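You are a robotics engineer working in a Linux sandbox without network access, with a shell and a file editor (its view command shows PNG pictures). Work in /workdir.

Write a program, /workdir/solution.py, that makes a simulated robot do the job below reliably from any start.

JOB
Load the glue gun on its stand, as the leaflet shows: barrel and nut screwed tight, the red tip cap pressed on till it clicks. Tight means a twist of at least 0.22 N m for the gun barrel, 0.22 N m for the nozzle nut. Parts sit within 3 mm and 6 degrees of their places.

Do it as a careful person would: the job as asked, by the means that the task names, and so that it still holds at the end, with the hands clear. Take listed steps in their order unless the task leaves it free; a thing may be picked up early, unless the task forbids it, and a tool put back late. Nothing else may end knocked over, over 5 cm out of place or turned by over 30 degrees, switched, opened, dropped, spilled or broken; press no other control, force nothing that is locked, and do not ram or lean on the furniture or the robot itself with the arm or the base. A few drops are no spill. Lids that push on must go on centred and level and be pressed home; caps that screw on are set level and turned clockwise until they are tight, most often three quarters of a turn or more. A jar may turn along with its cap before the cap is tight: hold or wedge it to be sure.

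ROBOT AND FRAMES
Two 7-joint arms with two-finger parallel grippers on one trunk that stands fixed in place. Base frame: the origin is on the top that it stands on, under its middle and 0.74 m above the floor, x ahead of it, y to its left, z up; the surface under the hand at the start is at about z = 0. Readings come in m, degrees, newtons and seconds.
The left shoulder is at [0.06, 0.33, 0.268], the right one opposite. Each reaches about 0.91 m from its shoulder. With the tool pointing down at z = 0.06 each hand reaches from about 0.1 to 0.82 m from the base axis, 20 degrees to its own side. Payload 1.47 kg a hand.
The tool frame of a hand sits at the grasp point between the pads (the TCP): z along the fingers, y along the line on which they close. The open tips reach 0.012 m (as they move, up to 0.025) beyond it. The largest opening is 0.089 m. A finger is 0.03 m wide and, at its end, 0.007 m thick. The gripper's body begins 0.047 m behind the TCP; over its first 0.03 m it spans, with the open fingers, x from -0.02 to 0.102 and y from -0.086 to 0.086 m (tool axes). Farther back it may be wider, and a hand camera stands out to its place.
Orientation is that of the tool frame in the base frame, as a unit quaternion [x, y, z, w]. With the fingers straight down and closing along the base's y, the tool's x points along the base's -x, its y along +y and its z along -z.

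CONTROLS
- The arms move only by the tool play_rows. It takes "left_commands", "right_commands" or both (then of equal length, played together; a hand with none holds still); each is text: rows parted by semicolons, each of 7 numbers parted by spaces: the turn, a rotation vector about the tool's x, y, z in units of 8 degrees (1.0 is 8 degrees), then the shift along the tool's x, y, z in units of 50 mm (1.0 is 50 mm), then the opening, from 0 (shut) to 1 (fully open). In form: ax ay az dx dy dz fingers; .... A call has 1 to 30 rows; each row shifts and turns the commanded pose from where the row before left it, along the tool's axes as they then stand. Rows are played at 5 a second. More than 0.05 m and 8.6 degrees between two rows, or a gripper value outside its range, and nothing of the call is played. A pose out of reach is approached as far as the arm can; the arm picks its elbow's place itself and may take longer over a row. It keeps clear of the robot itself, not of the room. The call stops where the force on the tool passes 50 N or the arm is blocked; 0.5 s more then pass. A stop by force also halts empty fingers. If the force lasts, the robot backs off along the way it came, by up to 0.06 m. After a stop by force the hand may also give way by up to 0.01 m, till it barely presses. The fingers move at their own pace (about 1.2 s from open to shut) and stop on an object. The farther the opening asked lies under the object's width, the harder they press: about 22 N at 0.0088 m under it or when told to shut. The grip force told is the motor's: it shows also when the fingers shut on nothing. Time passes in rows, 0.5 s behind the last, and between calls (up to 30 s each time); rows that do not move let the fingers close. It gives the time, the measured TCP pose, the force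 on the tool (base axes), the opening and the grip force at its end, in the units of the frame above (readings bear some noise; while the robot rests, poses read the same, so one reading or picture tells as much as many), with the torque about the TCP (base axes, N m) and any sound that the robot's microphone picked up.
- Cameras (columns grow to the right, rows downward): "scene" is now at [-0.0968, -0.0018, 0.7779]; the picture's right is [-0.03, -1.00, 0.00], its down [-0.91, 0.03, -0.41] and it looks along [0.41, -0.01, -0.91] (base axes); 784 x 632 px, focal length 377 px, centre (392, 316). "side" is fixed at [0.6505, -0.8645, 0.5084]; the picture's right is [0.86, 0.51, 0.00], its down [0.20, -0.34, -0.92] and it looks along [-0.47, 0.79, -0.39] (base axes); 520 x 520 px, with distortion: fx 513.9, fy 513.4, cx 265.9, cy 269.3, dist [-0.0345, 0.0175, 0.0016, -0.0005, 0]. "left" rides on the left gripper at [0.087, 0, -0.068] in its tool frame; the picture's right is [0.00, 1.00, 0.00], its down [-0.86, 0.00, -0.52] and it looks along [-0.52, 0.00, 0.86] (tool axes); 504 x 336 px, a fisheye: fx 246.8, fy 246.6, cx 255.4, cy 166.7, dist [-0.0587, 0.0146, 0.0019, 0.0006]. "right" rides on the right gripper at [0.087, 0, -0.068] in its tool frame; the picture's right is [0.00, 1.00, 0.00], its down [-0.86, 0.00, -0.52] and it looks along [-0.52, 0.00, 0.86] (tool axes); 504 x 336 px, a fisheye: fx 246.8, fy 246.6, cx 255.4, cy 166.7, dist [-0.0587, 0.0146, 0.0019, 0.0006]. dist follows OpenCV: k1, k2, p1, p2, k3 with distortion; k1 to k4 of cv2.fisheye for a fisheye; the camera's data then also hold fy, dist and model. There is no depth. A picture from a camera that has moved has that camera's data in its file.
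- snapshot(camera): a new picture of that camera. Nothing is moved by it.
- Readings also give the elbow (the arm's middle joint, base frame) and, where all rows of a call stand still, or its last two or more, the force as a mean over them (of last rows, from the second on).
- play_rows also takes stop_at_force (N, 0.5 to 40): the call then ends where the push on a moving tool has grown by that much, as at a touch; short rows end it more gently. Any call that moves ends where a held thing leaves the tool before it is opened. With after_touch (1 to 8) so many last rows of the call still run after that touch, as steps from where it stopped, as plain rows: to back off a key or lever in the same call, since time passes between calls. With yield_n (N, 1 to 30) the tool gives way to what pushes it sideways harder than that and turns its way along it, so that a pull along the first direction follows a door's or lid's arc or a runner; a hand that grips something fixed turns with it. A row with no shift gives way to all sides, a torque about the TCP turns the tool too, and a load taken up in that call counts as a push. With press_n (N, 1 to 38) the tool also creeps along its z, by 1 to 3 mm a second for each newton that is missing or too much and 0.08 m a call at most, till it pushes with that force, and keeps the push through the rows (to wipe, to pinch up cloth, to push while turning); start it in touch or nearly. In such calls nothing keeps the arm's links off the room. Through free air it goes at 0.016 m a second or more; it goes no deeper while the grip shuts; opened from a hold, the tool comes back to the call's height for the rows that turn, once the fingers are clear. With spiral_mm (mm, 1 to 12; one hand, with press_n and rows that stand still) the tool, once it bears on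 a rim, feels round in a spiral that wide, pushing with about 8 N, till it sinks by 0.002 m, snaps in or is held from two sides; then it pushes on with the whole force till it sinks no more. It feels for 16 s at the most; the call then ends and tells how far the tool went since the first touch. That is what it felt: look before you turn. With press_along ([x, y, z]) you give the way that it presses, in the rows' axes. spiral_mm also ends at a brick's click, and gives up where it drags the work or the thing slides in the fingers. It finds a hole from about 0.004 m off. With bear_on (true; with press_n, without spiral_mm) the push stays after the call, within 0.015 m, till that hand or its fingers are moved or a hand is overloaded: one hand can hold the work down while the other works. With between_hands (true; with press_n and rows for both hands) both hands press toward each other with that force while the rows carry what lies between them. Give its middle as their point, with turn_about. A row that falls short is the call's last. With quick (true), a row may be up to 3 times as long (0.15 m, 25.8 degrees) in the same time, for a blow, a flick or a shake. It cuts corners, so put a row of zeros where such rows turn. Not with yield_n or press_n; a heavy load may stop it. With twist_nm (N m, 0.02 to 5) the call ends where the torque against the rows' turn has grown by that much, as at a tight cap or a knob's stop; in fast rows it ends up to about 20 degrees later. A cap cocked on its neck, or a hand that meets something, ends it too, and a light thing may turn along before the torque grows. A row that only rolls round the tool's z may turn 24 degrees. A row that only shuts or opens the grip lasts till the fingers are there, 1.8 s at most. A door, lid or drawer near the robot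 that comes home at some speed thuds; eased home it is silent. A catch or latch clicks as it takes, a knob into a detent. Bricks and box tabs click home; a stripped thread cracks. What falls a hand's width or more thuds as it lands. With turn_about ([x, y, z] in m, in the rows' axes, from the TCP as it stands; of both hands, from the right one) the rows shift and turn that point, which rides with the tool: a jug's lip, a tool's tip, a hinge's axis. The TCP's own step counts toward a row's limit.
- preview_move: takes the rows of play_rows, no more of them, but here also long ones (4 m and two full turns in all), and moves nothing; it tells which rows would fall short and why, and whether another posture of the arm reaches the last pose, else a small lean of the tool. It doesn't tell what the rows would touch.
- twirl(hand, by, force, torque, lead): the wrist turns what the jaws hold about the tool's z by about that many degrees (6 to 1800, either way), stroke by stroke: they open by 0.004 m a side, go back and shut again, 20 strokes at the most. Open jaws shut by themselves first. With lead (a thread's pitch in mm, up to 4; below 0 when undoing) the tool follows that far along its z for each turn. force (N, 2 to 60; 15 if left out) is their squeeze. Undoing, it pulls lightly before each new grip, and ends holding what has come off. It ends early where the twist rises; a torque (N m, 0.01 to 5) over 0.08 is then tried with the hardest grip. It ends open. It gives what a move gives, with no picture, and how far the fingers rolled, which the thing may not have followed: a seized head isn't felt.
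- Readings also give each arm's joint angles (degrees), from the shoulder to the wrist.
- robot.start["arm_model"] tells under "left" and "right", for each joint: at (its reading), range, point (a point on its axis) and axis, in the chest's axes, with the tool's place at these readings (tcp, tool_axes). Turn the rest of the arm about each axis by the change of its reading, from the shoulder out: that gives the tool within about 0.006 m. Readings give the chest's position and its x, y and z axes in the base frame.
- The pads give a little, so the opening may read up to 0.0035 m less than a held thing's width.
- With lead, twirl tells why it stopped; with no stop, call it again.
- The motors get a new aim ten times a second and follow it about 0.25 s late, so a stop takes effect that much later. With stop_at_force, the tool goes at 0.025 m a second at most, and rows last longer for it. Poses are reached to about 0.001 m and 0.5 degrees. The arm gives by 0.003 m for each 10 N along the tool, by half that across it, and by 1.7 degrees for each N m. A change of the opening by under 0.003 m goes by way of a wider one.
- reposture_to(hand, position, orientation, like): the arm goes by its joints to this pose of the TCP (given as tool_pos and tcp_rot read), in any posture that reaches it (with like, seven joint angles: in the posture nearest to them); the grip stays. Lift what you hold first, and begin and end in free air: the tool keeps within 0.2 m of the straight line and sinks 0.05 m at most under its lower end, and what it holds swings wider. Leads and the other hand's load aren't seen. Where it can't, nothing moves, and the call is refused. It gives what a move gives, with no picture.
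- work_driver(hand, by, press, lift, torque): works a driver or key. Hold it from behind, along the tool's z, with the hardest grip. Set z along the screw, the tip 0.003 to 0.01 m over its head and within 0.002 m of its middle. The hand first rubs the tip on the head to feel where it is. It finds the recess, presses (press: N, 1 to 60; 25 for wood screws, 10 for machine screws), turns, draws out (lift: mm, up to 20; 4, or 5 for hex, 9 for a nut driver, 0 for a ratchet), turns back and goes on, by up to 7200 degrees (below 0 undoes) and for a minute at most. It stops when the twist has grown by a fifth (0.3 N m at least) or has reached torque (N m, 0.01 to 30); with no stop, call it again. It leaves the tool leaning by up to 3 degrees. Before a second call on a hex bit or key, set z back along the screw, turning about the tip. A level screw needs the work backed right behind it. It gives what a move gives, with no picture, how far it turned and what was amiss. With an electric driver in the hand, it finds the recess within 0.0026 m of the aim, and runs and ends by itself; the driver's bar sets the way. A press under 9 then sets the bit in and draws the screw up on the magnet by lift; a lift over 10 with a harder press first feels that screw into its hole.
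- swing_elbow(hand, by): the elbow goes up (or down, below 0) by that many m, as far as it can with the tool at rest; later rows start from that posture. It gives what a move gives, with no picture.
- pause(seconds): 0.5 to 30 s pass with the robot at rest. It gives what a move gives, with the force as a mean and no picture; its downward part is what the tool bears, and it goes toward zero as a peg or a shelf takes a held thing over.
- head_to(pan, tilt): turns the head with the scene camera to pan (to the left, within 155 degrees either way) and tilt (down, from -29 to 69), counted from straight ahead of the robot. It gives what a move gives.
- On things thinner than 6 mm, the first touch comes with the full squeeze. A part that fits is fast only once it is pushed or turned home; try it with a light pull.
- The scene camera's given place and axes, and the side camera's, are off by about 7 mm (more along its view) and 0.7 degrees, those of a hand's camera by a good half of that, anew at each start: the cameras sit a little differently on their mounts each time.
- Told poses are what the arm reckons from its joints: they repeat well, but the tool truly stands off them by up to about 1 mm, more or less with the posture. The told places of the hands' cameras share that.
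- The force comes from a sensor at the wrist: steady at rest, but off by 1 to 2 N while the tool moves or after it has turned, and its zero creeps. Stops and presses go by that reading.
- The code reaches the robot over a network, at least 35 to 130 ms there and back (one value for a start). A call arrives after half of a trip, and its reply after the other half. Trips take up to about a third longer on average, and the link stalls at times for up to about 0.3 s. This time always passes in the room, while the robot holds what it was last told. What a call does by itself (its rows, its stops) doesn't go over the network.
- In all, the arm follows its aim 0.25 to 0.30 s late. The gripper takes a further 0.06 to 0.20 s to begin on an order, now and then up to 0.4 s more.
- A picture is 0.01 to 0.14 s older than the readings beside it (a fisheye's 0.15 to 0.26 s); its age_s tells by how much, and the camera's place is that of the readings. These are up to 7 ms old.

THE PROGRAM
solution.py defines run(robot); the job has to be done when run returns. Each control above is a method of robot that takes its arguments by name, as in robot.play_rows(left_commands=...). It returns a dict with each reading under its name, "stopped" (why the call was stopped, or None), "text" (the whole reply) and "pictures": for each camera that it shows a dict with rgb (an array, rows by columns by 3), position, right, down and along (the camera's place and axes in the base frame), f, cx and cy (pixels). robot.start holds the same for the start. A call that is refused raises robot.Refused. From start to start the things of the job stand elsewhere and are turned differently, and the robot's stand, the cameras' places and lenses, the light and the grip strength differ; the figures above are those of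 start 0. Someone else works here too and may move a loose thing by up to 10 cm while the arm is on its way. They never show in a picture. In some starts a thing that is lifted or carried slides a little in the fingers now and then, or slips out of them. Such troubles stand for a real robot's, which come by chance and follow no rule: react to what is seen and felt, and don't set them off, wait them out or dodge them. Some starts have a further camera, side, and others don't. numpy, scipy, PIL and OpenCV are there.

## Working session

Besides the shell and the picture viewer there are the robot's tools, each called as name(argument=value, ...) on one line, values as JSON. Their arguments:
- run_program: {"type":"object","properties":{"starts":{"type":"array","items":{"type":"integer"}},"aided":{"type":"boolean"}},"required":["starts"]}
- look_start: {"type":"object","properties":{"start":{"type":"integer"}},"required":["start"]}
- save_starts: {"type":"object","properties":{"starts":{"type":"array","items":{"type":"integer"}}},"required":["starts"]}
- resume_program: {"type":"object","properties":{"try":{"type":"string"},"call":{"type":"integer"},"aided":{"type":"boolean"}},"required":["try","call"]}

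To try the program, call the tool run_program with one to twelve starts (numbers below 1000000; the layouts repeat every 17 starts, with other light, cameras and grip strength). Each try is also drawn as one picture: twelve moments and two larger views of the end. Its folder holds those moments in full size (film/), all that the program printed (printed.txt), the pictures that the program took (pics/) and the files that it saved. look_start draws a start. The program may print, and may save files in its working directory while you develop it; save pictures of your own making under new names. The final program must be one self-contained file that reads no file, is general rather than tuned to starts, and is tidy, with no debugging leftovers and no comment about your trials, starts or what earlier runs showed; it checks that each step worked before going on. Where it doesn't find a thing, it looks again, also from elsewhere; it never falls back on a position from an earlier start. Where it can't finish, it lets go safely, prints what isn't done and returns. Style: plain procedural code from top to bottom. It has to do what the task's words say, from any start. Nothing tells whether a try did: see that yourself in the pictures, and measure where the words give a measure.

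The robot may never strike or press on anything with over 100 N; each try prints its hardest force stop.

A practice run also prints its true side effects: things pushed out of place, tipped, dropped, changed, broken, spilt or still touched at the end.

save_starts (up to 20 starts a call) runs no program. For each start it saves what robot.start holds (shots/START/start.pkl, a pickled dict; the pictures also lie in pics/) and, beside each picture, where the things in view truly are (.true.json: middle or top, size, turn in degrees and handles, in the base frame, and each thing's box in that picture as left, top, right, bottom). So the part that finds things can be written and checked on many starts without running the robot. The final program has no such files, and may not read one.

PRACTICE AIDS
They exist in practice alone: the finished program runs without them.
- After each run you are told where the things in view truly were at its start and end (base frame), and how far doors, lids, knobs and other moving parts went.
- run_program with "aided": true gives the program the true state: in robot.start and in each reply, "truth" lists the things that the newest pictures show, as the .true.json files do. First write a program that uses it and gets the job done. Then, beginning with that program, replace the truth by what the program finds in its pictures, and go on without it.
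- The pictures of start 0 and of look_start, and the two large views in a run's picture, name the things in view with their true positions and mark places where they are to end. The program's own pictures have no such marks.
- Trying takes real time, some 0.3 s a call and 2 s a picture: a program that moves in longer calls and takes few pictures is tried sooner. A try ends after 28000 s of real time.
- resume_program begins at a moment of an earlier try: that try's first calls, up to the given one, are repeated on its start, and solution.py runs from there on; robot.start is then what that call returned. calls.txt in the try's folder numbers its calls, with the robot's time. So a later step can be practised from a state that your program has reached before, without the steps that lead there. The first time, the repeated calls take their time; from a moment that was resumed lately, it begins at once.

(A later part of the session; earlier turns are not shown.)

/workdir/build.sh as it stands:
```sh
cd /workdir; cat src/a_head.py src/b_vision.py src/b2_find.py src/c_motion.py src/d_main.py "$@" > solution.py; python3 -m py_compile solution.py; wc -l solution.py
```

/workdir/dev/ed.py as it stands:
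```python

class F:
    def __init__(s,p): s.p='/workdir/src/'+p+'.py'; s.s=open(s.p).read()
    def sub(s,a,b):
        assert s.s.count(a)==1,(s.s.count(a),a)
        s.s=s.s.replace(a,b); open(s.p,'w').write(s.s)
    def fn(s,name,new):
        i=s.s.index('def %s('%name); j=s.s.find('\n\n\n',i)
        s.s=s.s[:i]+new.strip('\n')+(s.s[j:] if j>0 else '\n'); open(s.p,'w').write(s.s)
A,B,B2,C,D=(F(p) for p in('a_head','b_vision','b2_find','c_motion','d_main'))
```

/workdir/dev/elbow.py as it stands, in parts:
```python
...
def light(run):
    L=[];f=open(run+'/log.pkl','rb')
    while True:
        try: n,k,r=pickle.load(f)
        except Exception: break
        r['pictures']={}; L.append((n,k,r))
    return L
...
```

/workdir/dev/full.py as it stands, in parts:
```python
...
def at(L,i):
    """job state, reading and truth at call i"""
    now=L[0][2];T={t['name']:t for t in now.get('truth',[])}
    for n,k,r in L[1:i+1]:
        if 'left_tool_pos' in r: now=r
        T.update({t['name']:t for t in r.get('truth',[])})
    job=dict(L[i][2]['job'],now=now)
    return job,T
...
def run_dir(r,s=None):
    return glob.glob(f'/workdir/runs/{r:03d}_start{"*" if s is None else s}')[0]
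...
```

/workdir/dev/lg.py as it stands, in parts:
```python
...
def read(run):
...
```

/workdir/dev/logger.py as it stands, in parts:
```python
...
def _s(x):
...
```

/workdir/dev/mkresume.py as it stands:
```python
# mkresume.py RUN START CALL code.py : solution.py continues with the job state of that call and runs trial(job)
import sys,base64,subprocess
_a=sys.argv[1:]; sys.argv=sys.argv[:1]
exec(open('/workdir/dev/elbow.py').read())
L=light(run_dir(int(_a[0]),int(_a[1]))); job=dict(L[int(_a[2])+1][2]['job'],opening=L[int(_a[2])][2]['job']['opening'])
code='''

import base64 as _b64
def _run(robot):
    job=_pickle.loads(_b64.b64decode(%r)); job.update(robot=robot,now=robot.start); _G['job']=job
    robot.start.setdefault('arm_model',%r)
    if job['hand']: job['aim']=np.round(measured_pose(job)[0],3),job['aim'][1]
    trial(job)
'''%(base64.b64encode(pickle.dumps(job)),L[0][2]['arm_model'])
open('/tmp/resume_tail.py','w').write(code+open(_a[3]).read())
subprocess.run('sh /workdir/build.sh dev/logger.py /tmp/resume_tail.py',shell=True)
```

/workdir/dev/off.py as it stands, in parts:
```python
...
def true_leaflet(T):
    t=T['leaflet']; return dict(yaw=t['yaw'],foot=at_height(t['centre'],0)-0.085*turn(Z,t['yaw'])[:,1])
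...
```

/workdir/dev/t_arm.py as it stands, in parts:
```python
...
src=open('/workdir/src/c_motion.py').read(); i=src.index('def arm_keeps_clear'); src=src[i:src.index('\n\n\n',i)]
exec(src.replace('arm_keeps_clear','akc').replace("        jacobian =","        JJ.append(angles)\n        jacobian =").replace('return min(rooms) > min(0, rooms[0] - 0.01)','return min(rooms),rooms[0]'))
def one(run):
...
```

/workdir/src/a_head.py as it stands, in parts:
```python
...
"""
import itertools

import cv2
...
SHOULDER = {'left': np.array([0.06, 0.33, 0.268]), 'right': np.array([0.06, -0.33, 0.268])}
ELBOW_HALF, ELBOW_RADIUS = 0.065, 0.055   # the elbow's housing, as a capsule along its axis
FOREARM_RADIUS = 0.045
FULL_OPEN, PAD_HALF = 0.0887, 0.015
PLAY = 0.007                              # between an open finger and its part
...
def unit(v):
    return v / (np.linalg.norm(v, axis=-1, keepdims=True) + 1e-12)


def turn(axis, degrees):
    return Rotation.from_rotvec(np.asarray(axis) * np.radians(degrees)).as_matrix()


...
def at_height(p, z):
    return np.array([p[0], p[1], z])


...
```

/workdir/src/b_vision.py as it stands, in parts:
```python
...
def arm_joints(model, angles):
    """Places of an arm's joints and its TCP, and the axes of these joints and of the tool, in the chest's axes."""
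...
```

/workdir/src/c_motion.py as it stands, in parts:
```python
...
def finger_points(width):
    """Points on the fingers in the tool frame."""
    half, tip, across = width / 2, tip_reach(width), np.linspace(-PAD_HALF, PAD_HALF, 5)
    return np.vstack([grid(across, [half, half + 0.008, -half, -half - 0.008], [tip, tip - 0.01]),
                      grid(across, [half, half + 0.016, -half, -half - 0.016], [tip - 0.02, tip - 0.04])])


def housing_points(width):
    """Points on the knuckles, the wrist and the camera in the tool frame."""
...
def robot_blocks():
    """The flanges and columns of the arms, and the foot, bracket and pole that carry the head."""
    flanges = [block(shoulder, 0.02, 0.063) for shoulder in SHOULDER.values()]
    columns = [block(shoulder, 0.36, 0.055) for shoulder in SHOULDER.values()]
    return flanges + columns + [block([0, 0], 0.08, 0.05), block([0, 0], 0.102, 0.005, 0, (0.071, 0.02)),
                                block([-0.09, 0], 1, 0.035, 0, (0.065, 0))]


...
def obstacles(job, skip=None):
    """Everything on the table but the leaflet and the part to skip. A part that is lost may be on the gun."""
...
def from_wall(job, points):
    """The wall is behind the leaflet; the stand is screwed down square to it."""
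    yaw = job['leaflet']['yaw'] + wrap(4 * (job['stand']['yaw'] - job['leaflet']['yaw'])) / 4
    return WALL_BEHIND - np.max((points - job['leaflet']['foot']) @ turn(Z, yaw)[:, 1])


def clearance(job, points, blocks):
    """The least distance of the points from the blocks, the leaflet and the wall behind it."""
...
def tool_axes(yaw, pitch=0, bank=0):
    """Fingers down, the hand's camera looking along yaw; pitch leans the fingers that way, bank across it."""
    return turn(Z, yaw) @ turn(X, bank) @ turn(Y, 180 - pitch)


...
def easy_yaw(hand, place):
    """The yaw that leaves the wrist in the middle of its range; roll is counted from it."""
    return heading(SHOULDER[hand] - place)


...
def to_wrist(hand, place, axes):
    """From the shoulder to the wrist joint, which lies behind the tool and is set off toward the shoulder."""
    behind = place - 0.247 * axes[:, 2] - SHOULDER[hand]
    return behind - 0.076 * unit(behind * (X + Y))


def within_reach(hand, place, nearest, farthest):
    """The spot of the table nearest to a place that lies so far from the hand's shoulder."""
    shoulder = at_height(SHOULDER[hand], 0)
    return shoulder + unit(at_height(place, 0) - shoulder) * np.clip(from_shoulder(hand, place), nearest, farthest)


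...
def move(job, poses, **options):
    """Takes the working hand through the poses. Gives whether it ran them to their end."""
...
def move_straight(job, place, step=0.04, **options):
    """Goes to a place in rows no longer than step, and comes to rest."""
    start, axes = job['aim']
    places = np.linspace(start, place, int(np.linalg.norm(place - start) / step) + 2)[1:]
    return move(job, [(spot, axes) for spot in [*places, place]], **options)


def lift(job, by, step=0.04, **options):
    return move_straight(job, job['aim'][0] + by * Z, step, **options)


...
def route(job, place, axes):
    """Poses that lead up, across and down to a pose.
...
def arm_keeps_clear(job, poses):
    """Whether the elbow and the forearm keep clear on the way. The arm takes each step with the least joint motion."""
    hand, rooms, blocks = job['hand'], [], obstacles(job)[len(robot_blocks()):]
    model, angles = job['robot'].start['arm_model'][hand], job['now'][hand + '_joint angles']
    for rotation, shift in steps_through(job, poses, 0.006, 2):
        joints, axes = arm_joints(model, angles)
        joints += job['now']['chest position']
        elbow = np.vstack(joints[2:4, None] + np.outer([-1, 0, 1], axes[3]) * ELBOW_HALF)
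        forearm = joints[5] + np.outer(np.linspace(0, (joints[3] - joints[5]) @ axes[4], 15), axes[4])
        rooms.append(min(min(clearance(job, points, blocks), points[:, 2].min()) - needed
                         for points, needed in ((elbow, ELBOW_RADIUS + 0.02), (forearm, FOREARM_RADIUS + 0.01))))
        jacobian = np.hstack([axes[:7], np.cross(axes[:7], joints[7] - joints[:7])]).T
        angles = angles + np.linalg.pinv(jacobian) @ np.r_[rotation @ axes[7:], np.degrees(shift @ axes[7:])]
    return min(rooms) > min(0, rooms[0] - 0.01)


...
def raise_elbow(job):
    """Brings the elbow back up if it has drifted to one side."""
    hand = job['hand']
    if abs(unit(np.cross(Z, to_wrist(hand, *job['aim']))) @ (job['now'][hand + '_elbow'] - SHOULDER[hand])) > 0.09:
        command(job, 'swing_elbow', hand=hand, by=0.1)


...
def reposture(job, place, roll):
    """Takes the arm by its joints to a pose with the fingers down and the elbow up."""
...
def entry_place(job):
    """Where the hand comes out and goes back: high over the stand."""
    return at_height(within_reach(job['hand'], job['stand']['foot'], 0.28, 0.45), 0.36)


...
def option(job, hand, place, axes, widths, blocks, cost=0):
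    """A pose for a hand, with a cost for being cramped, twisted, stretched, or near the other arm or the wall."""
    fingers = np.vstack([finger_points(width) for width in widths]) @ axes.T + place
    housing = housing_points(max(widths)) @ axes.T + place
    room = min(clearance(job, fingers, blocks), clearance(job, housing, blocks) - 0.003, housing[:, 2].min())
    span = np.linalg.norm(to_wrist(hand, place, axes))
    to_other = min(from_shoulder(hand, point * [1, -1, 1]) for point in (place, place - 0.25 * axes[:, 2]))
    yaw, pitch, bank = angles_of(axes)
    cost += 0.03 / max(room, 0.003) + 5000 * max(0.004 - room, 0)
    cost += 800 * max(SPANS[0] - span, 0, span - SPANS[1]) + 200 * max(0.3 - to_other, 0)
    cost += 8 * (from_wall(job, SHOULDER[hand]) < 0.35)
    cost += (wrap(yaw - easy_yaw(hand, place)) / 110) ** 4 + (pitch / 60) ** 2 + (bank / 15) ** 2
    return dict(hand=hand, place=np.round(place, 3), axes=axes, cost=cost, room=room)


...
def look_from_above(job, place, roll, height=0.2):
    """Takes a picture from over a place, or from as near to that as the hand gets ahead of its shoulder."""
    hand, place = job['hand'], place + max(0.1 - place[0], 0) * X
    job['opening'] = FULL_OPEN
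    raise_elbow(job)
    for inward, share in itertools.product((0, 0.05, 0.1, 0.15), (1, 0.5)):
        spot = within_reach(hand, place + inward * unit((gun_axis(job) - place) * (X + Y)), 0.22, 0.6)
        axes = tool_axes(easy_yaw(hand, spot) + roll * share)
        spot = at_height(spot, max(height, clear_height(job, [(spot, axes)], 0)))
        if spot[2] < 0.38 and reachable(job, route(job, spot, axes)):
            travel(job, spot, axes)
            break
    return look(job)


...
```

```bash
cd /workdir && cat dev/elbow.py | head -30; sed -n '/^def arm_joints/,/^def /p' src/b_vision.py; cat > /tmp/a.py <<'EOF'
import sys
exec(open('/workdir/dev/elbow.py').read())
for run in sorted(glob.glob('/workdir/runs/02[6-9]_*')+glob.glob('/workdir/runs/03[024]_*')):
    try: L=light(run)
    except Exception as e: continue
    for h in('left','right'):
        J=[(i,r[h+'_joint angles']) for i,(n,k,r) in enumerate(L) if h+'_joint angles' in r and i>4]
        f=[(i,round(j[4]),round(j[5])) for i,j in J if j[5]<3]
        if f: print(run[-12:],h,len(f),f[:3],f[-1],[ (i,r['stopped'][-110:-45]) for i,(n,k,r) in enumerate(L) if 'blocked' in str(r.get('stopped'))])
EOF
OMP_NUM_THREADS=1 timeout 550 python3 /tmp/a.py
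```

```text
exec(open('/workdir/dev/full.py').read())
import pickle
def light(run):
    L=[];f=open(run+'/log.pkl','rb')
    while True:
        try: n,k,r=pickle.load(f)
        except Exception: break
        r['pictures']={}; L.append((n,k,r))
    return L
def el(L,a,b):
  for i,(n,k,r) in enumerate(L):
    if a<=i<=b and 'left_elbow' in r and i and r['job']['hand']:
        h=r['job']['hand']; lf=L[-1][2]['job']['leaflet']; e=np.array(r[h+'_elbow']); p=np.array(r[h+'_tool_pos'])
        an=np.array(angles_of(Rotation.from_quat(r[h+'_tcp_rot']).as_matrix())); an[0]=wrap(an[0]-easy_yaw(h,p))
        print(i,n[:4],h[0],(p*1000).round(),an.round(),'J',np.round(r[h+'_joint angles']),'elbow',(e*1000).round(),'depth %.0f'%((e-lf['foot'])@turn(Z,lf['yaw'])[:,1]*1000))
if __name__=='__main__' and len(sys.argv)>4:
    el(light(run_dir(int(sys.argv[1]),int(sys.argv[2]))),int(sys.argv[3]),int(sys.argv[4]))
def arm_joints(model, angles):
    """Places of an arm's joints and its TCP, and the axes of these joints and of the tool, in the chest's axes."""
    points = np.array(model['point'] + [model['tcp']])
    axes = unit(np.array(model['axis'] + model['tool_axes']))
    for i, change in enumerate(np.subtract(angles, model['at'])):
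        rotation = turn(axes[i], change)
        points[i:] = (points[i:] - points[i]) @ rotation.T + points[i]
        axes[i:] = axes[i:] @ rotation.T
    return points, axes


def scene_view(picture, reading, arm_model):
026_start126 left 11 [(75, -61, -28), (76, -61, -28), (77, -54, -30)] (92, -172, -95) []
026_start143 left 11 [(75, -64, -29), (76, -64, -29), (77, -56, -32)] (92, -172, -94) []
027_start177 left 11 [(75, -63, -30), (76, -63, -30), (77, -55, -32)] (92, -173, -95) []
028_start183 right 17 [(146, 100, -3), (147, 158, -16), (148, 158, -13)] (176, 54, -68) [(316, '(right hand): the arm was blocked (upper arm on something outside'), (332, '2 (right hand): the arm was blocked (forearm on something outside'), (364, '4 (right hand): the arm was blocked (forearm on something outside')]
028_start184 right 6 [(560, 2, -20), (561, -22, -67), (563, -22, -67)] (567, -31, -85) []
028_start185 right 13 [(594, 7, -60), (595, 7, -81), (596, 9, -82)] (610, -146, -95) [(588, 'w 27 (right hand): the arm was blocked (hand on something outside'), (595, '3 (right hand): the arm was blocked (forearm on something outside'), (596, 'd (right hand): the arm was blocked (forearm on something outside')]
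028_start186 left 30 [(170, -13, -10), (171, -13, -11), (173, -14, -11)] (219, -173, -95) []
028_start187 left 5 [(455, -8, -73), (456, -5, -75), (457, -6, -75)] (459, -4, -65) []
030_start189 right 6 [(522, 36, -25), (523, 36, -26), (525, 36, -25)] (529, -45, -31) []
030_start192 right 11 [(357, 3, -78), (358, 0, -77), (359, 0, -77)] (382, 147, -95) []
030_start193 left 6 [(945, -16, -44), (946, -16, -44), (948, -16, -44)] (952, -32, -55) []
030_start193 right 104 [(197, -34, 2), (198, -34, 3), (200, -35, 3)] (879, 146, -95) []
030_start195 left 56 [(446, 5, -86), (447, 1, -86), (448, 1, -86)] (540, 16, -28) []
032_start194 left 3 [(72, -164, -66), (75, -144, -71), (86, -173, -95)] (86, -173, -95) []
032_start202 right 195 [(291, -136, -81), (292, -135, -80), (293, -135, -80)] (662, -153, -91) []
032_start211 left 10 [(67, -66, -29), (68, -58, -32), (69, -58, -32)] (83, -173, -94) [(2, 'stopped (left hand): the arm was blocke')]
034_start215 right 11 [(180, -7, -31), (181, -9, -33), (182, -9, -33)] (213, -59, -58) []
034_start216 left 37 [(114, -56, -61), (115, -54, -63), (116, -54, -63)] (236, 170, -85) [(215, ' 1 (left hand): the arm was blocked (forearm on something outside')]
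034_start217 right 24 [(87, 90, -44), (88, 59, -72), (89, 58, -76)] (154, -55, -48) []
034_start218 right 45 [(146, 5, -76), (147, 4, -79), (148, 4, -79)] (295, -107, -55) []
```

```bash
cd /workdir && cat > /tmp/a.py <<'EOF'
import sys
exec(open('/workdir/dev/elbow.py').read())
L=light(run_dir(32,211))
for i in range(7):
    n,k,r=L[i]
    if 'left_tool_pos' in r: print(i,n,r['time'],r['left_tool_pos'],r['left_joint angles'],r['left_elbow'],r['left_wrist_force'],'|',r['right_tool_pos'],r['right_elbow'],r.get('stopped'))
print(L[2][1]); print(L[2][2]['text'][:600])
print(_s(L[-1][2]['job']['leaflet']))
for run in sorted(glob.glob('/workdir/runs/02[6-9]_*')+glob.glob('/workdir/runs/03[024]_*')):
    s=[l for l in open(run+'/trace.txt') if 'reposture' in l]
    if s: print(run,s)
EOF
OMP_NUM_THREADS=1 timeout 550 python3 /tmp/a.py
```

```text
0 start 0.0 [0.4585, 0.1902, 0.3] [75.8, -18.0, -49.4, 116.4, -14.0, 75.9, -148.7] [0.084, 0.3959, 0.557] [0.0, 0.0, 0.0] | [0.3971, -0.2386, 0.2713] [0.0318, -0.4589, 0.5351] None
1 play_rows 1.3 [0.4581, 0.1904, 0.3504] [75.7, -17.5, -47.7, 108.2, -12.9, 83.9, -149.4] [0.084, 0.392, 0.5579] [0.2, 0.2, -0.2] | [0.3971, -0.2386, 0.2712] [0.0318, -0.4589, 0.5351] None
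2 reposture_to 2.7 [0.4293, 0.2519, 0.4086] [58.1, -22.9, -36.2, 104.6, -10.4, 93.7, -133.7] [0.0468, 0.41, 0.5541] [0.2, 0.3, -0.7] | [0.3972, -0.2386, 0.2712] [0.0318, -0.4589, 0.5351] stopped (left hand): the arm was blocked; the commanded pose is now the measured one
3 play_rows 3.9 [0.4295, 0.2519, 0.4085] [58.1, -22.8, -36.2, 104.5, -10.4, 93.7, -133.8] [0.047, 0.41, 0.5551] [-0.2, 0.4, -1.0] | [0.3971, -0.2387, 0.3498] [0.033, -0.4529, 0.5379] None
4 reposture_to 6.0 [0.4295, 0.252, 0.4085] [58.1, -22.8, -36.2, 104.5, -10.4, 93.7, -133.8] [0.047, 0.41, 0.5551] [0.1, 0.4, -0.9] | [0.2396, -0.3298, 0.5495] [-0.072, -0.334, 0.5351] None
6 reposture_to 14.4 [0.2577, -0.0745, 0.3598] [63.0, -5.3, 0.9, 101.3, 0.2, 83.9, 0.1] [0.0712, 0.3071, 0.5651] [-0.2, 0.4, -4.0] | [0.24, -0.3296, 0.55] [-0.071, -0.334, 0.5351] None
{'hand': 'left', 'position': [0.24, 0.33, 0.55], 'like': [-0.0, -20.0, 0.0, 120.0, 0.0, 80.0, -90.0], 'orientation': [-0.7071067811865475, 0.7071067811865477, 4.3297802811774664e-17, 4.329780281177467e-17]}
time: 2.7
left_tool_pos: [0.4293, 0.2519, 0.4086]
left_tcp_rot: [-0.199, 0.98, -0.023, -0.011]
left_wrist_force: [0.2, 0.3, -0.7]
left_ft_torque: [-0.05, 0.04, 0.0]
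left_gripper_width: 0.0887
left_grasp_force: 0.0
left_joint angles: [58.1, -22.9, -36.2, 104.6, -10.4, 93.7, -133.7]
left_elbow: [0.0468, 0.41, 0.5541]
right_tool_pos: [0.3972, -0.2386, 0.2712]
right_tcp_rot: [0.002, 1.0, 0.0, 0.001]
right_wrist_force: [0.2, 0.4, 0.0]
right_ft_torque: [-0.07, 0.04, 0.0]
right_gripper_width: 0.0887
right_grasp_force: 0.1
right_joint angles: [63.2, -33.6, -38.9, 133.0, -21.1, 75.2, -144.9]
right_elbo
{[458.9 2.8 0.0] yaw:-42 score:0.1954}
/workdir/runs/032_start211 ["    #2 t=3 reposture_to {'hand': 'left', 'position': [0.24, 0.33, 0.55], 'like': [-0.0, -20.0, 0.0, 120.0, 0.0, 80.0, -90.0], 'orientation': [-0.7071067811865475, 0.7071067811865477, 4.3297802811774664e-17, 4.329780281177467e-17]} [429.3 251.9 408.6] F [0.2, 0.3, -0.7] w 0.0887 0.0 stopped (left hand): the arm was blocked; the commanded pose is now the measured one   \n"]
```

```bash
cd /workdir && cat dev/wall.py; cat > /tmp/a.py <<'EOF'
import sys
exec(open('/workdir/dev/elbow.py').read())
seen=set()
for run in sorted(glob.glob('/workdir/runs/02[2-9]_*')+glob.glob('/workdir/runs/03[024]_*')):
    try: L=light(run); job=L[-1][2]['job']; job['leaflet']; L[0][2]['arm_model']
    except Exception: continue
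    if L[0][2]['time']>0: continue
    s=int(run.split('start')[-1]); o=[]
    for h in('left','right'):
        i=[i for i,(n,k,r) in enumerate(L) if n=='reposture_to' and k['hand']==h][0]
        a=np.array(L[i-1][2][h+'_joint angles']); b=np.array([2.4,-36.4,-0.9,91,-0.6,125.3,-88.8]) if h=='left' or 1 else 0
        b=np.array(L[i][2][h+'_joint angles']) if not L[i][2]['stopped'] else b
        R=[]
        for t in np.linspace(0,1,21):
            P,Ax=arm_joints(L[0][2]['arm_model'][h],a+(b-a)*t); P+=L[0][2]['chest position']
            R.append(from_wall(job,np.vstack([housing_points(FULL_OPEN),finger_points(FULL_OPEN)])@Ax[7:]+P[7])*1000)
        if min(R)<40: o.append('%s %s %.0f -> min %.0f at %.2f end %.0f'%(h,np.array(L[0][2][h+'_tool_pos']),R[0],min(R),np.argmin(R)/20,R[-1]))
    if o: print(s%17,run[-12:],o)
EOF
OMP_NUM_THREADS=1 timeout 550 python3 /tmp/a.py | sort -n
```

```text
import sys
_a=sys.argv[1:]; sys.argv=sys.argv[:1]
exec(open('/workdir/dev/elbow.py').read())
for run in sorted(sum([glob.glob('/workdir/runs/%03d_*'%int(a)) for a in _a],[])):
    L=light(run); job=L[-1][2]['job']; R=[]; M=pickle.load(open('/workdir/dev/moves.pkl','rb'))[1]; press=set()
    for i,(n,k,r) in enumerate(L):
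        if 'left_elbow' in r:
            press|={l.split(':')[1] for l in r['text'].split('\n') if 'hardest' in l}
            for h in SHOULDER:
                P,A=arm_joints(M[h],r[h+'_joint angles']); R.append((round(1000*(from_wall(job,P[2:4,None]+np.outer([-1,1],A[3])*.065)-.055)),i,h[0]))
    print(run[-8:],min(R),press or '',end=' | ')
0 023_start102 ['left [ 0.39 -0.04  0.33] 185 -> min 17 at 0.85 end 27']
0 027_start170 ['left [ 0.39 -0.04  0.31] 187 -> min 17 at 0.85 end 27']
0 028_start187 ['left [ 0.39 -0.06  0.28] 201 -> min 16 at 0.85 end 28']
0 032_start204 ['left [ 0.39 -0.05  0.28] 191 -> min 21 at 0.85 end 29']
1 /022_start35 ['left [ 0.39 -0.05  0.33] 211 -> min 37 at 0.85 end 49']
1 026_start137 ['left [ 0.46 -0.    0.33] 125 -> min 28 at 0.65 end 48']
1 030_start188 ['left [ 0.46 -0.03  0.34] 149 -> min 24 at 0.65 end 50']
2 023_start104 ['left [0.32 0.03 0.37] 197 -> min 37 at 0.90 end 39']
2 024_start121 ['left [0.39 0.06 0.33] 128 -> min 27 at 0.65 end 39']
2 027_start172 ['left [0.46 0.02 0.27] 99 -> min 18 at 0.60 end 40']
2 030_start189 ['left [0.32 0.04 0.37] 189 -> min 40 at 0.90 end 42']
3 023_start105 ['left [0.38 0.1  0.36] 113 -> min 23 at 0.60 end 50']
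3 024_start122 ['left [0.38 0.1  0.34] 117 -> min 26 at 0.60 end 50']
3 027_start173 ['left [0.38 0.09 0.33] 121 -> min 28 at 0.60 end 52']
4 023_start106 ['left [0.32 0.03 0.37] 175 -> min 20 at 0.90 end 22']
4 024_start123 ['left [0.46 0.02 0.36] 83 -> min -2 at 0.60 end 18']
4 026_start140 ['left [0.55 0.02 0.29] 21 -> min -5 at 0.60 end 22']
4 027_start174 ['left [0.46 0.   0.28] 94 -> min 1 at 0.65 end 19']
4 030_start191 ['left [0.39 0.06 0.29] 108 -> min 11 at 0.65 end 24']
7 /022_start41 ['left [0.43 0.17 0.3 ] 22 -> min -12 at 0.45 end 44']
7 024_start126 ['left [0.36 0.16 0.37] 80 -> min 11 at 0.55 end 43']
7 026_start126 ['left [0.36 0.16 0.37] 81 -> min 12 at 0.55 end 44']
7 026_start143 ['left [0.36 0.15 0.37] 86 -> min 16 at 0.55 end 48']
7 026_start160 ['left [0.37 0.13 0.36] 90 -> min 20 at 0.60 end 42']
7 027_start177 ['left [0.38 0.1  0.31] 107 -> min 17 at 0.60 end 43']
7 032_start194 ['left [0.36 0.15 0.32] 84 -> min 13 at 0.55 end 44']
7 032_start211 ['left [0.46 0.19 0.3 ] -11 -> min -55 at 0.40 end 46']
8 023_start110 ['right [0.46 0.01 0.35] 120 -> min 16 at 0.65 end 35']
8 026_start144 ['right [ 0.49 -0.03  0.32] 66 -> min 13 at 0.55 end 34']
8 027_start178 ['right [ 0.46 -0.04  0.35] 81 -> min 5 at 0.60 end 30']
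8 030_start195 ['right [0.39 0.02 0.36] 177 -> min 25 at 0.85 end 36']
8 032_start212 ['right [0.46 0.03 0.35] 131 -> min 17 at 0.65 end 41']
9 023_start111 ['left [0.39 0.07 0.28] 135 -> min 37 at 0.65 end 48']
9 027_start179 ['left [0.39 0.03 0.29] 156 -> min 40 at 0.70 end 50']
9 032_start196 ['left [0.39 0.06 0.31] 136 -> min 38 at 0.65 end 51']
10 023_start112 ['left [0.53 0.03 0.32] 56 -> min 28 at 0.60 end 51']
10 027_start180 ['left [0.55 0.09 0.36] 3 -> min 3 at 0.00 end 52']
10 032_start197 ['left [0.46 0.08 0.28] 73 -> min 15 at 0.55 end 46']
10 034_start214 ['left [0.38 0.09 0.3 ] 123 -> min 31 at 0.60 end 53']
11 023_start113 ['left [ 0.46 -0.    0.27] 129 -> min 35 at 0.65 end 50']
11 024_start130 ['left [ 0.46 -0.02  0.36] 143 -> min 24 at 0.65 end 49']
11 032_start198 ['left [0.46 0.01 0.3 ] 117 -> min 33 at 0.60 end 52']
12 /022_start46 ['right [ 0.46 -0.02  0.3 ] 96 -> min 14 at 0.60 end 33']
12 026_start148 ['right [ 0.53 -0.03  0.26] 35 -> min 8 at 0.60 end 29']
12 028_start182 ['right [0.46 0.01 0.3 ] 116 -> min 11 at 0.65 end 31']
12 032_start199 ['right [0.46 0.   0.27] 107 -> min 12 at 0.65 end 27']
12 034_start216 ['right [0.39 0.04 0.32] 187 -> min 19 at 0.85 end 31']
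14 023_start116 ['left [0.38 0.08 0.36] 117 -> min 23 at 0.60 end 43']
14 024_start133 ['left [0.39 0.05 0.31] 135 -> min 30 at 0.65 end 43']
14 026_start167 ['left [0.38 0.1  0.37] 108 -> min 26 at 0.60 end 45']
14 028_start184 ['left [0.39 0.03 0.3 ] 147 -> min 32 at 0.85 end 42']
14 032_start201 ['left [0.38 0.07 0.28] 123 -> min 23 at 0.65 end 43']
14 034_start218 ['left [0.49 0.09 0.32] 34 -> min 5 at 0.50 end 46']
15 026_start151 ['left [ 0.46 -0.01  0.34] 135 -> min 25 at 0.65 end 50']
15 028_start185 ['left [ 0.46 -0.    0.29] 129 -> min 36 at 0.65 end 52']
```

```bash
cd /workdir && cat > dev/t_park.py <<'EOF'
import sys
_a=sys.argv[1:]; sys.argv=sys.argv[:1]
exec(open('/workdir/dev/elbow.py').read())
import collections
first=collections.defaultdict(list); later=collections.defaultdict(list)
for run in sorted(sum([glob.glob('/workdir/runs/%03d_*'%int(a)) for a in _a],[])):
    try: L=light(run); job=L[-1][2]['job']; job['leaflet']; L[0][2]['arm_model']
    except Exception: continue
    s=int(run.split('start')[-1]); now=L[0][2]
    for i,(n,k,r) in enumerate(L):
        if n=='reposture_to':
            h=k['hand']; a=np.array(now[h+'_joint angles']); b=np.array(r[h+'_joint angles']); R=[]
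            for t in np.linspace(0,1,21):
                P,Ax=arm_joints(L[0][2]['arm_model'][h],a+(b-a)*t); P+=L[0][2]['chest position']
                R.append(from_wall(job,np.vstack([housing_points(FULL_OPEN),finger_points(FULL_OPEN)])@Ax[7:]+P[7])*1000)
            (later if 'stand' in r['job'] else first)[s%17].append((round(min(R)),s,i,round(R[0])))
            if r['stopped']: print(run,i,r['stopped'])
        if 'left_elbow' in r: now=r
print('first',{k:min(v) for k,v in sorted(first.items())}); print('later',{k:min(v) for k,v in sorted(later.items())})
EOF
OMP_NUM_THREADS=1 timeout 550 python3 dev/t_park.py 26 27 28 30 32 34
```

```text
/workdir/runs/032_start211 2 stopped (left hand): the arm was blocked; the commanded pose is now the measured one
first {0: (16, 187, 2, 201), 1: (24, 188, 1, 149), 2: (18, 172, 2, 99), 3: (28, 173, 2, 121), 4: (-5, 140, 2, 21), 5: (176, 175, 1, 176), 6: (203, 193, 2, 203), 7: (-42, 211, 2, -11), 8: (5, 178, 2, 81), 9: (38, 196, 2, 136), 10: (3, 180, 1, 3), 11: (33, 198, 2, 117), 12: (8, 148, 3, 35), 13: (184, 200, 4, 184), 14: (5, 218, 2, 34), 15: (25, 151, 1, 135), 16: (90, 203, 1, 90)}
later {0: (17, 204, 23, 289), 1: (38, 188, 22, 306), 2: (31, 172, 23, 304), 3: (40, 173, 23, 307), 4: (10, 174, 23, 272), 5: (59, 192, 383, 308), 6: (87, 193, 405, 314), 7: (-134, 126, 93, 305), 8: (25, 178, 4, 30), 9: (37, 196, 23, 309), 10: (34, 197, 23, 305), 11: (35, 215, 22, 304), 12: (23, 199, 5, 27), 13: (266, 183, 266, 379), 14: (29, 184, 23, 308), 15: (41, 151, 22, 315), 16: (35, 186, 220, 342)}
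```

```bash
cd /workdir && OMP_NUM_THREADS=1 python3 dev/elbow.py 32 211 60 100 | cut -c1-150; cat > /tmp/t1.py <<'EOF'
def trial(job):
    h=job['hand']
    print(job['now'][h+'_joint angles'],job['now']['time'])
    for roll in (0,90,-90):
        try:
            reposture(job, entry_place(job), roll); print(roll,job['now'][h+'_joint angles'],job['now']['time'],job['now']['stopped']); break
        except job['robot'].Refused as e: print(roll,e)
EOF
```

```text
61 play l [135. 218.  55.] [136. -38.  -0.] J [ 32. -21.  51. 167.   2.  62. 154.] elbow [-26. 336. 553.] depth -77
62 play l [133. 216.  30.] [137. -38.  -0.] J [ 26. -12.  55. 167.  -4.  55. 161.] elbow [ 12. 306. 561.] depth -74
63 play l [133. 216.  30.] [137. -38.  -0.] J [ 26. -12.  55. 167.  -4.  55. 161.] elbow [ 11. 306. 561.] depth -74
66 play l [228. 124. 390.] [ 60. -38.   0.] J [ 62. -51.  13. 139. -27.  85.  82.] elbow [-40. 498. 493.] depth 34
67 play l [341.  10.  50.] [-30. -38.   0.] J [  7.  21.  16. 151. -66. -29.   9.] elbow [208. 297. 524.] depth 51
68 play l [340.  11.  30.] [-31. -38.   0.] J [ 11.  25.  13. 152. -58. -32.   1.] elbow [223. 287. 513.] depth 53
69 play l [340.  11.  30.] [-31. -38.   0.] J [ 11.  25.  13. 152. -58. -32.   1.] elbow [223. 287. 513.] depth 53
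70 play l [340.  11.  59.] [-31. -38.   0.] J [  5.  19.  17. 151. -70. -28.  14.] elbow [201. 301. 529.] depth 49
72 play l [340.   5. 160.] [-100.    0.   -0.] J [  59.   25.  -14.   96. -174.  -60.   74.] elbow [158. 189. 511.] depth -63
75 play l [342.   6. 160.] [ 0.  0. -0.] J [  88.   35.  -57.   97. -148.  -65.  153.] elbow [112. 139. 490.] depth -131
79 play l [341.   6. 160.] [50. -0.  0.] J [  99.   70.  -96.  104. -111.  -91.  176.] elbow [ 68.  52. 373.] depth -225
81 swin l [341.   6. 160.] [50. -0.  0.] J [  99.   70.  -96.  104. -111.  -91.  175.] elbow [ 68.  52. 373.] depth -225
82 swin l [341.   6. 160.] [50. -0.  0.] J [  99.   70.  -96.  104. -111.  -91.  175.] elbow [ 68.  52. 373.] depth -225
83 play l [261. -71. 356.] [-0. -0. -0.] J [  71.   30.  -14.   56. -173.  -94.  175.] elbow [134. 156. 498.] depth -104
84 repo l [240. 331. 550.] [-90.  -0.   0.] J [  2. -36.  -1.  91.  -0. 125. -89.] elbow [-70. 336. 536.] depth -106
85 repo r [ 282. -114.  360.] [-0.  0. -0.] J [ 43. -32.   1. 125.   1.  88.  -1.] elbow [ -22. -404.  544.] depth -624
88 play r [340.   7. 200.] [50.  0. -0.] J [ 50.  -4.  -0. 126.   0.  58. -50.] elbow [  80. -306.  564.] depth -483
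91 play r [342.   8.  52.] [50.  0.  0.] J [ 49.  12.   1. 135.  -0.  33. -50.] elbow [ 132. -245.  544.] depth -403
92 play r [340.   8.  52.] [50.  0.  0.] J [ 49.  12.   1. 135.  -0.  33. -49.] elbow [ 132. -245.  544.] depth -403
95 play r [341.   6. 160.] [-100.   -0.    0.] J [ 48.  -1.   2. 130.  -0.  51. 100.] elbow [  90. -294.  562.] depth -467
98 play r [341.   6. 160.] [-0. -0.  0.] J [ 47.  -1.   3. 130.  -0.  51.   0.] elbow [  89. -294.  562.] depth -468
```

```bash
cd /workdir && OMP_NUM_THREADS=1 python3 dev/mkresume.py 32 211 83 /tmp/t1.py; sed -n 83,86p runs/032_start211/calls.txt
```

```text
1617 solution.py
83 189.9 s play_rows
84 198.5 s reposture_to
85 201.0 s reposture_to
86 201.2 s preview_move
```

resume_program(try="032_start211", call=83, aided=true)

```text
start 211: the program ran to its end; ended at 195 s after 1 calls; force stops 0; side effects: none; picture: runs/035_start211/film.png
truly, at the start (base frame, m): pusher disc middle [0.135, 0.22, 0.009], turned 15.0 degrees; short glue cartridge middle [0.324, -0.245, 0.051], turned 155.0 degrees; neck seal middle [0.46, -0.18, 0.027], turned -45.0 degrees; bead nozzle middle [0.399, -0.134, 0.034], turned 66.0 degrees; gun barrel middle [0.186, 0.044, 0.05], turned 137.0 degrees; nozzle nut middle [0.386, -0.213, 0.015], turned -131.0 degrees; tip cap middle [0.212, -0.029, 0.01], turned 45.0 degrees; leaflet middle [0.521, 0.071, 0.133], turned -41.0 degrees
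truly, at the end (base frame, m): pusher disc middle [0.341, 0.007, 0.009], turned -144.0 degrees; short glue cartridge middle [0.324, -0.245, 0.051], turned 155.0 degrees; neck seal middle [0.46, -0.18, 0.027], turned -45.0 degrees; bead nozzle middle [0.399, -0.134, 0.034], turned 66.0 degrees; gun barrel middle [0.186, 0.044, 0.05], turned 137.0 degrees; nozzle nut middle [0.386, -0.213, 0.015], turned -131.0 degrees; tip cap middle [0.212, -0.029, 0.01], turned 45.0 degrees; leaflet middle [0.548, 0.056, 0.133], turned -44.0 degrees
[70.8, 29.5, -14.4, 56.5, -173.0, -94.5, 175.1] 189.9
0 [65.2, -5.2, -1.7, 100.9, -0.1, 84.4, 0.2] 195.1 None
```

```bash
cd /workdir && ls runs/035_start211/film; python3 -c "
import cv2
im=cv2.imread('runs/035_start211/film.png');print(im.shape);cv2.imwrite('/tmp/m.png',cv2.resize(im,None,fx=.7,fy=.7))"
```

```text
00_0s.png
01_14s.png
02_27s.png
03_35s.png
04_46s.png
05_83s.png
06_98s.png
07_130s.png
08_144s.png
09_158s.png
10_185s.png
11_195s.png
(1000, 1280, 3)
```

```bash
cd /workdir && cat > /tmp/a.py <<'EOF'
import sys
exec(open('/workdir/dev/elbow.py').read())
for run in sorted(glob.glob('/workdir/runs/02[2-9]_*')+glob.glob('/workdir/runs/03[024]_*')):
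    try: L=light(run)
    except Exception: continue
    last=None; out=[]
    for i,(n,k,r) in enumerate(L):
        for t in r.get('truth',[]):
            if t['name']=='leaflet':
                c=(t['centre'],t['yaw'])
                if last is None or np.linalg.norm(np.subtract(c[0],last[0]))>0.002: out.append((i,c))
                last=c; li=i
    if len(out)>1: print(run[-12:],out)
EOF
OMP_NUM_THREADS=1 timeout 550 python3 /tmp/a.py
```

```text
026_start126 [(0, ([0.521, 0.071, 0.133], -41.0)), (75, ([0.54, 0.06, 0.133], -43.0)), (81, ([0.545, 0.058, 0.133], -43.0))]
026_start143 [(0, ([0.521, 0.071, 0.133], -41.0)), (75, ([0.543, 0.057, 0.133], -43.0)), (81, ([0.548, 0.055, 0.133], -44.0))]
027_start177 [(0, ([0.521, 0.071, 0.133], -41.0)), (75, ([0.541, 0.059, 0.133], -43.0)), (81, ([0.547, 0.057, 0.133], -44.0))]
032_start211 [(0, ([0.521, 0.071, 0.133], -41.0)), (67, ([0.544, 0.058, 0.133], -43.0)), (70, ([0.546, 0.057, 0.133], -43.0)), (72, ([0.548, 0.056, 0.133], -44.0))]
```

```bash
cd /workdir && cat > /tmp/a.py <<'EOF'
import sys
exec(open('/workdir/dev/elbow.py').read())
L=read(run_dir(32,211))
job,T=at(L,60); print(T['leaflet'],_s(job['leaflet']),_s(true_leaflet(T)))
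for i in range(58,74):
    n,k,r=L[i]; print(i,n,r.get('time'),[ (t['centre'],t['yaw']) for t in r.get('truth',[]) if t['name']=='leaflet'],list(r['pictures']),r.get('left_wrist_force'),r.get('heard'))
    if i in(66,67,68,70):
        P,Ax=arm_joints(L[0][2]['arm_model']['left'],r['left_joint angles']); P+=r['chest position']
        print(((P[[3,5,6,7]]-job['leaflet']['foot'])@turn(Z,job['leaflet']['yaw'])*1000).round().tolist())
EOF
OMP_NUM_THREADS=1 timeout 550 python3 /tmp/a.py; for r in 032_start211 026_start126 026_start143 027_start177; do echo $r $(ls runs/$r/film) $(sed -n '67p;75p' runs/$r/calls.txt); done
```

```text
{'name': 'leaflet', 'centre': [0.521, 0.071, 0.133], 'size': [0.42, 0.193, 0.265], 'yaw': -41.0, 'tilt': 0, 'foot_top_z': [0.0, 0.265]} {[458.9 2.8 0.0] yaw:-42 score:0.1954} {yaw:-41 [465.2 6.8 0.0]}
58 play_rows 136.9 [([0.521, 0.071, 0.133], -41.0)] [] [3.0, -0.1, -5.0] None
59 play_rows 137.9 [([0.521, 0.071, 0.133], -41.0)] [] [0.1, 0.3, 0.3] None
60 snapshot None [([0.521, 0.071, 0.133], -41.0)] ['left'] None None
61 play_rows 139.3 [([0.521, 0.071, 0.133], -41.0)] [] [0.0, 0.2, -0.3] None
62 play_rows 141.2 [([0.521, 0.071, 0.133], -41.0)] [] [-0.1, 0.2, 0.1] None
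63 play_rows 142.6 [([0.521, 0.071, 0.133], -41.0)] [] [-0.4, 0.4, 0.2] None
64 snapshot None [([0.521, 0.071, 0.133], -41.0)] ['left'] None None
65 preview_move None [([0.521, 0.071, 0.133], -41.0)] [] None None
66 play_rows 150.9 [([0.521, 0.071, 0.133], -41.0)] [] [-0.5, 1.5, -1.4] None
[[-702.0, 34.0, 493.0], [-411.0, -142.0, 578.0], [-309.0, -136.0, 509.0], [-252.0, -64.0, 390.0]]
67 play_rows 157.7 [([0.544, 0.058, 0.133], -43.0)] [] [-2.3, 2.8, 0.5] None
[[-383.0, 51.0, 524.0], [-252.0, 64.0, 199.0], [-165.0, -18.0, 169.0], [-92.0, -74.0, 51.0]]
68 play_rows 161.5 [([0.544, 0.058, 0.133], -43.0)] [] [0.1, 0.1, 0.5] None
[[-365.0, 53.0, 513.0], [-261.0, 56.0, 178.0], [-167.0, -17.0, 148.0], [-94.0, -74.0, 30.0]]
69 play_rows 162.7 [([0.544, 0.058, 0.133], -43.0)] [] [-0.1, 0.0, 0.1] None
70 play_rows 163.9 [([0.546, 0.057, 0.133], -43.0)] [] [0.1, -0.2, -0.3] None
[[-391.0, 50.0, 529.0], [-249.0, 69.0, 208.0], [-166.0, -17.0, 177.0], [-93.0, -73.0, 59.0]]
71 preview_move None [([0.546, 0.057, 0.133], -43.0)] [] None None
72 play_rows 167.5 [([0.548, 0.056, 0.133], -44.0)] [] [-0.5, -2.1, 2.8] None
73 snapshot None [([0.548, 0.056, 0.133], -44.0)] ['left'] None None
032_start211 00_0s.png 01_20s.png 02_40s.png 03_90s.png 04_137s.png 05_185s.png 06_222s.png 07_284s.png 08_357s.png 09_486s.png 10_572s.png 11_755s.png 67 157.7 s play_rows 75 171.5 s play_rows
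026_start126 00_0s.png 01_18s.png 02_38s.png 03_89s.png 04_120s.png 05_173s.png 06_207s.png 07_263s.png 08_328s.png 09_464s.png 10_545s.png 11_711s.png 67 148.9 s play_rows 75 168.3 s play_rows
026_start143 00_0s.png 01_19s.png 02_40s.png 03_93s.png 04_119s.png 05_152s.png 06_198s.png 07_236s.png 08_293s.png 09_424s.png 10_497s.png 11_684s.png 67 152.3 s play_rows 75 171.9 s play_rows
027_start177 00_0s.png 01_24s.png 02_49s.png 03_100s.png 04_142s.png 05_184s.png 06_237s.png 07_304s.png 08_383s.png 09_500s.png 10_632s.png 11_823s.png 67 150.9 s play_rows 75 169.8 s play_rows
```

```bash
cd /workdir && cat > /tmp/a.py <<'EOF'
import sys
exec(open('/workdir/dev/elbow.py').read())
for run,s,i in((32,211,67),(26,126,75),(34,216,215),(28,183,332),(28,183,364),(28,185,595)):
    L=light(run_dir(run,s)); job,T=at(L,i); r=L[i][2]; h=job['hand']
    P,Ax=arm_joints(L[0][2]['arm_model'][h],r[h+'_joint angles']); P+=r['chest position']
    B=obstacles(job)[len(robot_blocks()):]
    print(run,s,h,'wrist',_s(P[5]),'axis6',Ax[5])
    for back in (0,0.06,0.12):
        print('   ',back,[round(1000*min(clearance(job,p[None],B),p[2])) for p in P[5]+back*unit(P[3]-P[5])@Ax[4]*Ax[4]+np.outer([-.06,-.03,0,.03,.06],Ax[5])])
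EOF
OMP_NUM_THREADS=1 timeout 550 python3 /tmp/a.py; python3 -c "
import cv2,numpy as np
a=[cv2.imread(f) for f in ('runs/026_start126/film/05_173s.png','runs/034_start216/film/10_373s.png')];print(a[0].shape);cv2.imwrite('/tmp/m.png',np.hstack(a))"
```

```text
32 211 left wrist [315.0 219.2 198.6] axis6 [0.99 0.05 0.1 ]
    0 [84, 63, 42, 21, 2]
    0.06 [96, 79, 61, 44, 27]
    0.12 [121, 104, 86, 69, 57]
26 126 left wrist [308.1 217.9 195.6] axis6 [0.99 0.13 0.05]
    0 [87, 67, 47, 27, 8]
    0.06 [98, 79, 59, 40, 21]
    0.12 [120, 101, 82, 63, 51]
34 216 left wrist [249.4 -74.0 91.9] axis6 [-0.62  0.52 -0.58]
    0 [68, 69, 62, 44, 27]
    0.06 [106, 96, 107, 89, 72]
    0.12 [151, 133, 144, 135, 117]
28 183 right wrist [205.7 -156.8 541.3] axis6 [-0.34 -0.94 -0.03]
    0 [289, 288, 288, 287, 286]
    0.06 [243, 242, 241, 241, 240]
    0.12 [197, 196, 195, 194, 194]
28 183 right wrist [235.3 -175.4 544.8] axis6 [-0.42 -0.91 -0.03]
    0 [293, 292, 291, 290, 289]
    0.06 [245, 244, 243, 242, 241]
    0.12 [196, 195, 194, 193, 192]
28 185 right wrist [230.3 -379.7 169.1] axis6 [-0.42 -0.12 -0.9 ]
    0 [215, 188, 169, 142, 115]
    0.06 [176, 181, 157, 138, 111]
    0.12 [123, 129, 136, 127, 108]
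(400, 640, 3)
```

View /tmp/m.png

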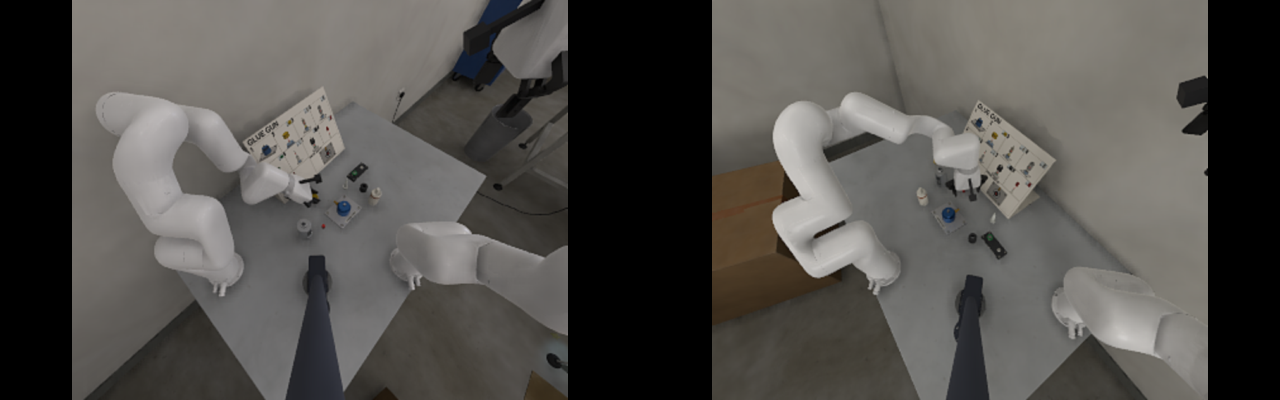

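```bash
cd /workdir && cp -r src src_old4 && cat > /tmp/e.py <<'EOF'
exec(open('/workdir/dev/ed.py').read())
A.sub("FOREARM_RADIUS = 0.045\n","""UPPER_ARM, FOREARM, FOREARM_RADIUS = 0.298, 0.351, 0.045
WRIST_ASIDE = 0.05                        # how far the wrist's housing stands out along its axis
""")
C.sub('''        forearm = joints[5] + np.outer(np.linspace(0, (joints[3] - joints[5]) @ axes[4], 15), axes[4])
''','''        shaft = np.outer(np.linspace(0, (joints[3] - joints[5]) @ axes[4], 15), axes[4])
        forearm = joints[5] + np.vstack([shaft, shaft[:3] + WRIST_ASIDE * axes[5]])
''')
C.sub("    return min(rooms) > min(0, rooms[0] - 0.01)","    return np.all(rooms > np.minimum(np.maximum.accumulate(rooms) - 0.01, 0))")
C.sub('''def within_reach(''','''def bent_back(hand, place, axes):
    """Whether the tool points above the line of the forearm. The wrist tends to flip over on its way back."""
    wrist = to_wrist(hand, place, axes)
    span = np.linalg.norm(wrist)
    at_wrist = np.arccos(np.clip((span ** 2 + FOREARM ** 2 - UPPER_ARM ** 2) / (2 * span * FOREARM), -1, 1))
    slope = np.arcsin(wrist[2] / span) - at_wrist - np.radians(15)
    return axes[:, 2] @ (np.cos(slope) * Z - np.sin(slope) * unit(wrist * (X + Y))) > 0


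def within_reach(''')
C.sub("    cost += 8 * (from_wall(job, SHOULDER[hand]) < 0.35)\n","    cost += 8 * (from_wall(job, SHOULDER[hand]) < 0.35) + 5 * bent_back(hand, place, axes)\n")
C.fn('park','''
def flipped(job):
    angles = job['now'][job['hand'] + '_joint angles']
    return abs(angles[4]) > 100 and angles[5] < 0


def come_up(job):
    """Takes the hand back to its entry place, and there turns the wrist back over if it has flipped."""
    way_back = route(job, entry_place(job), tool_axes(easy_yaw(job['hand'], entry_place(job))))
    raise_elbow(job)
    if arm_keeps_clear(job, way_back):
        move(job, way_back)
    if job['aim'][0][2] < 0.34:
        lift(job, 0.36 - job['aim'][0][2])
    raise_elbow(job)
    for roll in (0, 90, -90):
        if flipped(job):
            with contextlib.suppress(job['robot'].Refused):
                reposture(job, entry_place(job), roll)


def park(job):
    """Folds the working arm above its own shoulder, out of the way and out of the head's view."""
    hand = job['hand']
    if hand:
        if 'stand' in job:
            come_up(job)
        else:
            lift(job, 0.4 - job['aim'][0][2])
            move_straight(job, within_reach(hand, job['aim'][0], 0.2, 0.25) + 0.45 * Z)
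        reposture(job, at_height(SHOULDER[hand], 0.55) + 0.18 * X, -90 if hand == 'left' else 90)
        job['hand'] = None
''')
C.sub('''    job['opening'] = FULL_OPEN
    raise_elbow(job)
''','''    job['opening'] = FULL_OPEN
    if flipped(job):
        come_up(job)
    raise_elbow(job)
''')
A.sub("import itertools\n","import contextlib\nimport itertools\n")
EOF
python3 /tmp/e.py; awk 'length>120' src/*.py; cat dev/t_arm.py; OMP_NUM_THREADS=1 timeout 550 python3 dev/t_arm.py 32 34 | cut -c1-220 | tail -40
```

```text
import sys
_a=sys.argv[1:]; sys.argv=sys.argv[:1]
exec(open('/workdir/dev/elbow.py').read())
import inspect as _i,types
src=open('/workdir/src/c_motion.py').read(); i=src.index('def arm_keeps_clear'); src=src[i:src.index('\n\n\n',i)]
exec(src.replace('arm_keeps_clear','akc').replace("        jacobian =","        JJ.append(angles)\n        jacobian =").replace('return min(rooms) > min(0, rooms[0] - 0.01)','return min(rooms),rooms[0]'))
def one(run):
    L=light(run); now=L[0][2]; out=[]; rob=types.SimpleNamespace(start=L[0][2])
    for i,(n,k,r) in enumerate(L):
        j=r.get('job',{})
        if n=='play_rows' and len(k)==1 and 'stand' in j:
            h=j['hand']; job=dict(j,now=now,robot=rob); p,a=job['aim']; poses=[]
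            for row in k[h+'_commands'].split(';'):
                v=np.array(row.split(),float); p=p+a@v[3:6]*.05; a=a@Rotation.from_rotvec(v[:3]*8,degrees=True).as_matrix(); poses.append((p,a))
            JJ.clear(); m,m0=akc(job,poses); j4=max(q[3] for q in JJ); bad='OOR'*('out of reach' in r['text'])+'BLOCK'*('blocked' in str(r['stopped']))
            err=np.abs(np.subtract(JJ[-1],r[h+'_joint angles'])).max()
            if m<0 or bad or j4>177: out.append('#%d %s %.0f%s%s%s %s'%(i,(j['step'] or '')[:3],m*1e3,'REJ'*(not m>min(0,m0-.01)),' j4=%.0f'%j4*int(j4>172),' err%.0f'%err*int(err>10),bad))
        if 'left_elbow' in r: now=r
    return run[-12:].replace('_start','.')+' '+'|'.join(out) if out else ''
JJ=[]
from multiprocessing import Pool
with Pool(2) as P: print('\n'.join(filter(None,P.map(one,sorted(sum([glob.glob('/workdir/runs/%03d_*'%int(a)) for a in _a],[]))))))multiprocessing.pool.RemoteTraceback: 
"""
Traceback (most recent call last):
  File "/workdir/dev/t_arm.py", line 15, in one
    JJ.clear(); m,m0=akc(job,poses); j4=max(q[3] for q in JJ); bad='OOR'*('out of reach' in r['text'])+'BLOCK'*('blocked' in str(r['stopped']))
                ^^^^
TypeError: cannot unpack non-iterable numpy.bool object
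"""

The above exception was the direct cause of the following exception:

Traceback (most recent call last):
  File "/workdir/dev/t_arm.py", line 22, in <module>
    with Pool(2) as P: print('\n'.join(filter(None,P.map(one,sorted(sum([glob.glob('/workdir/runs/%03d_*'%int(a)) for a in _a],[]))))))
                                                   ~~~~~^^^^^^^^^^^^^^^^^^^^^^^^^^^^^^^^^^^^^^^^^^^^^^^^^^^^^^^^^^^^^^^^^^^^^^^^^^^^
TypeError: cannot unpack non-iterable numpy.bool object
```

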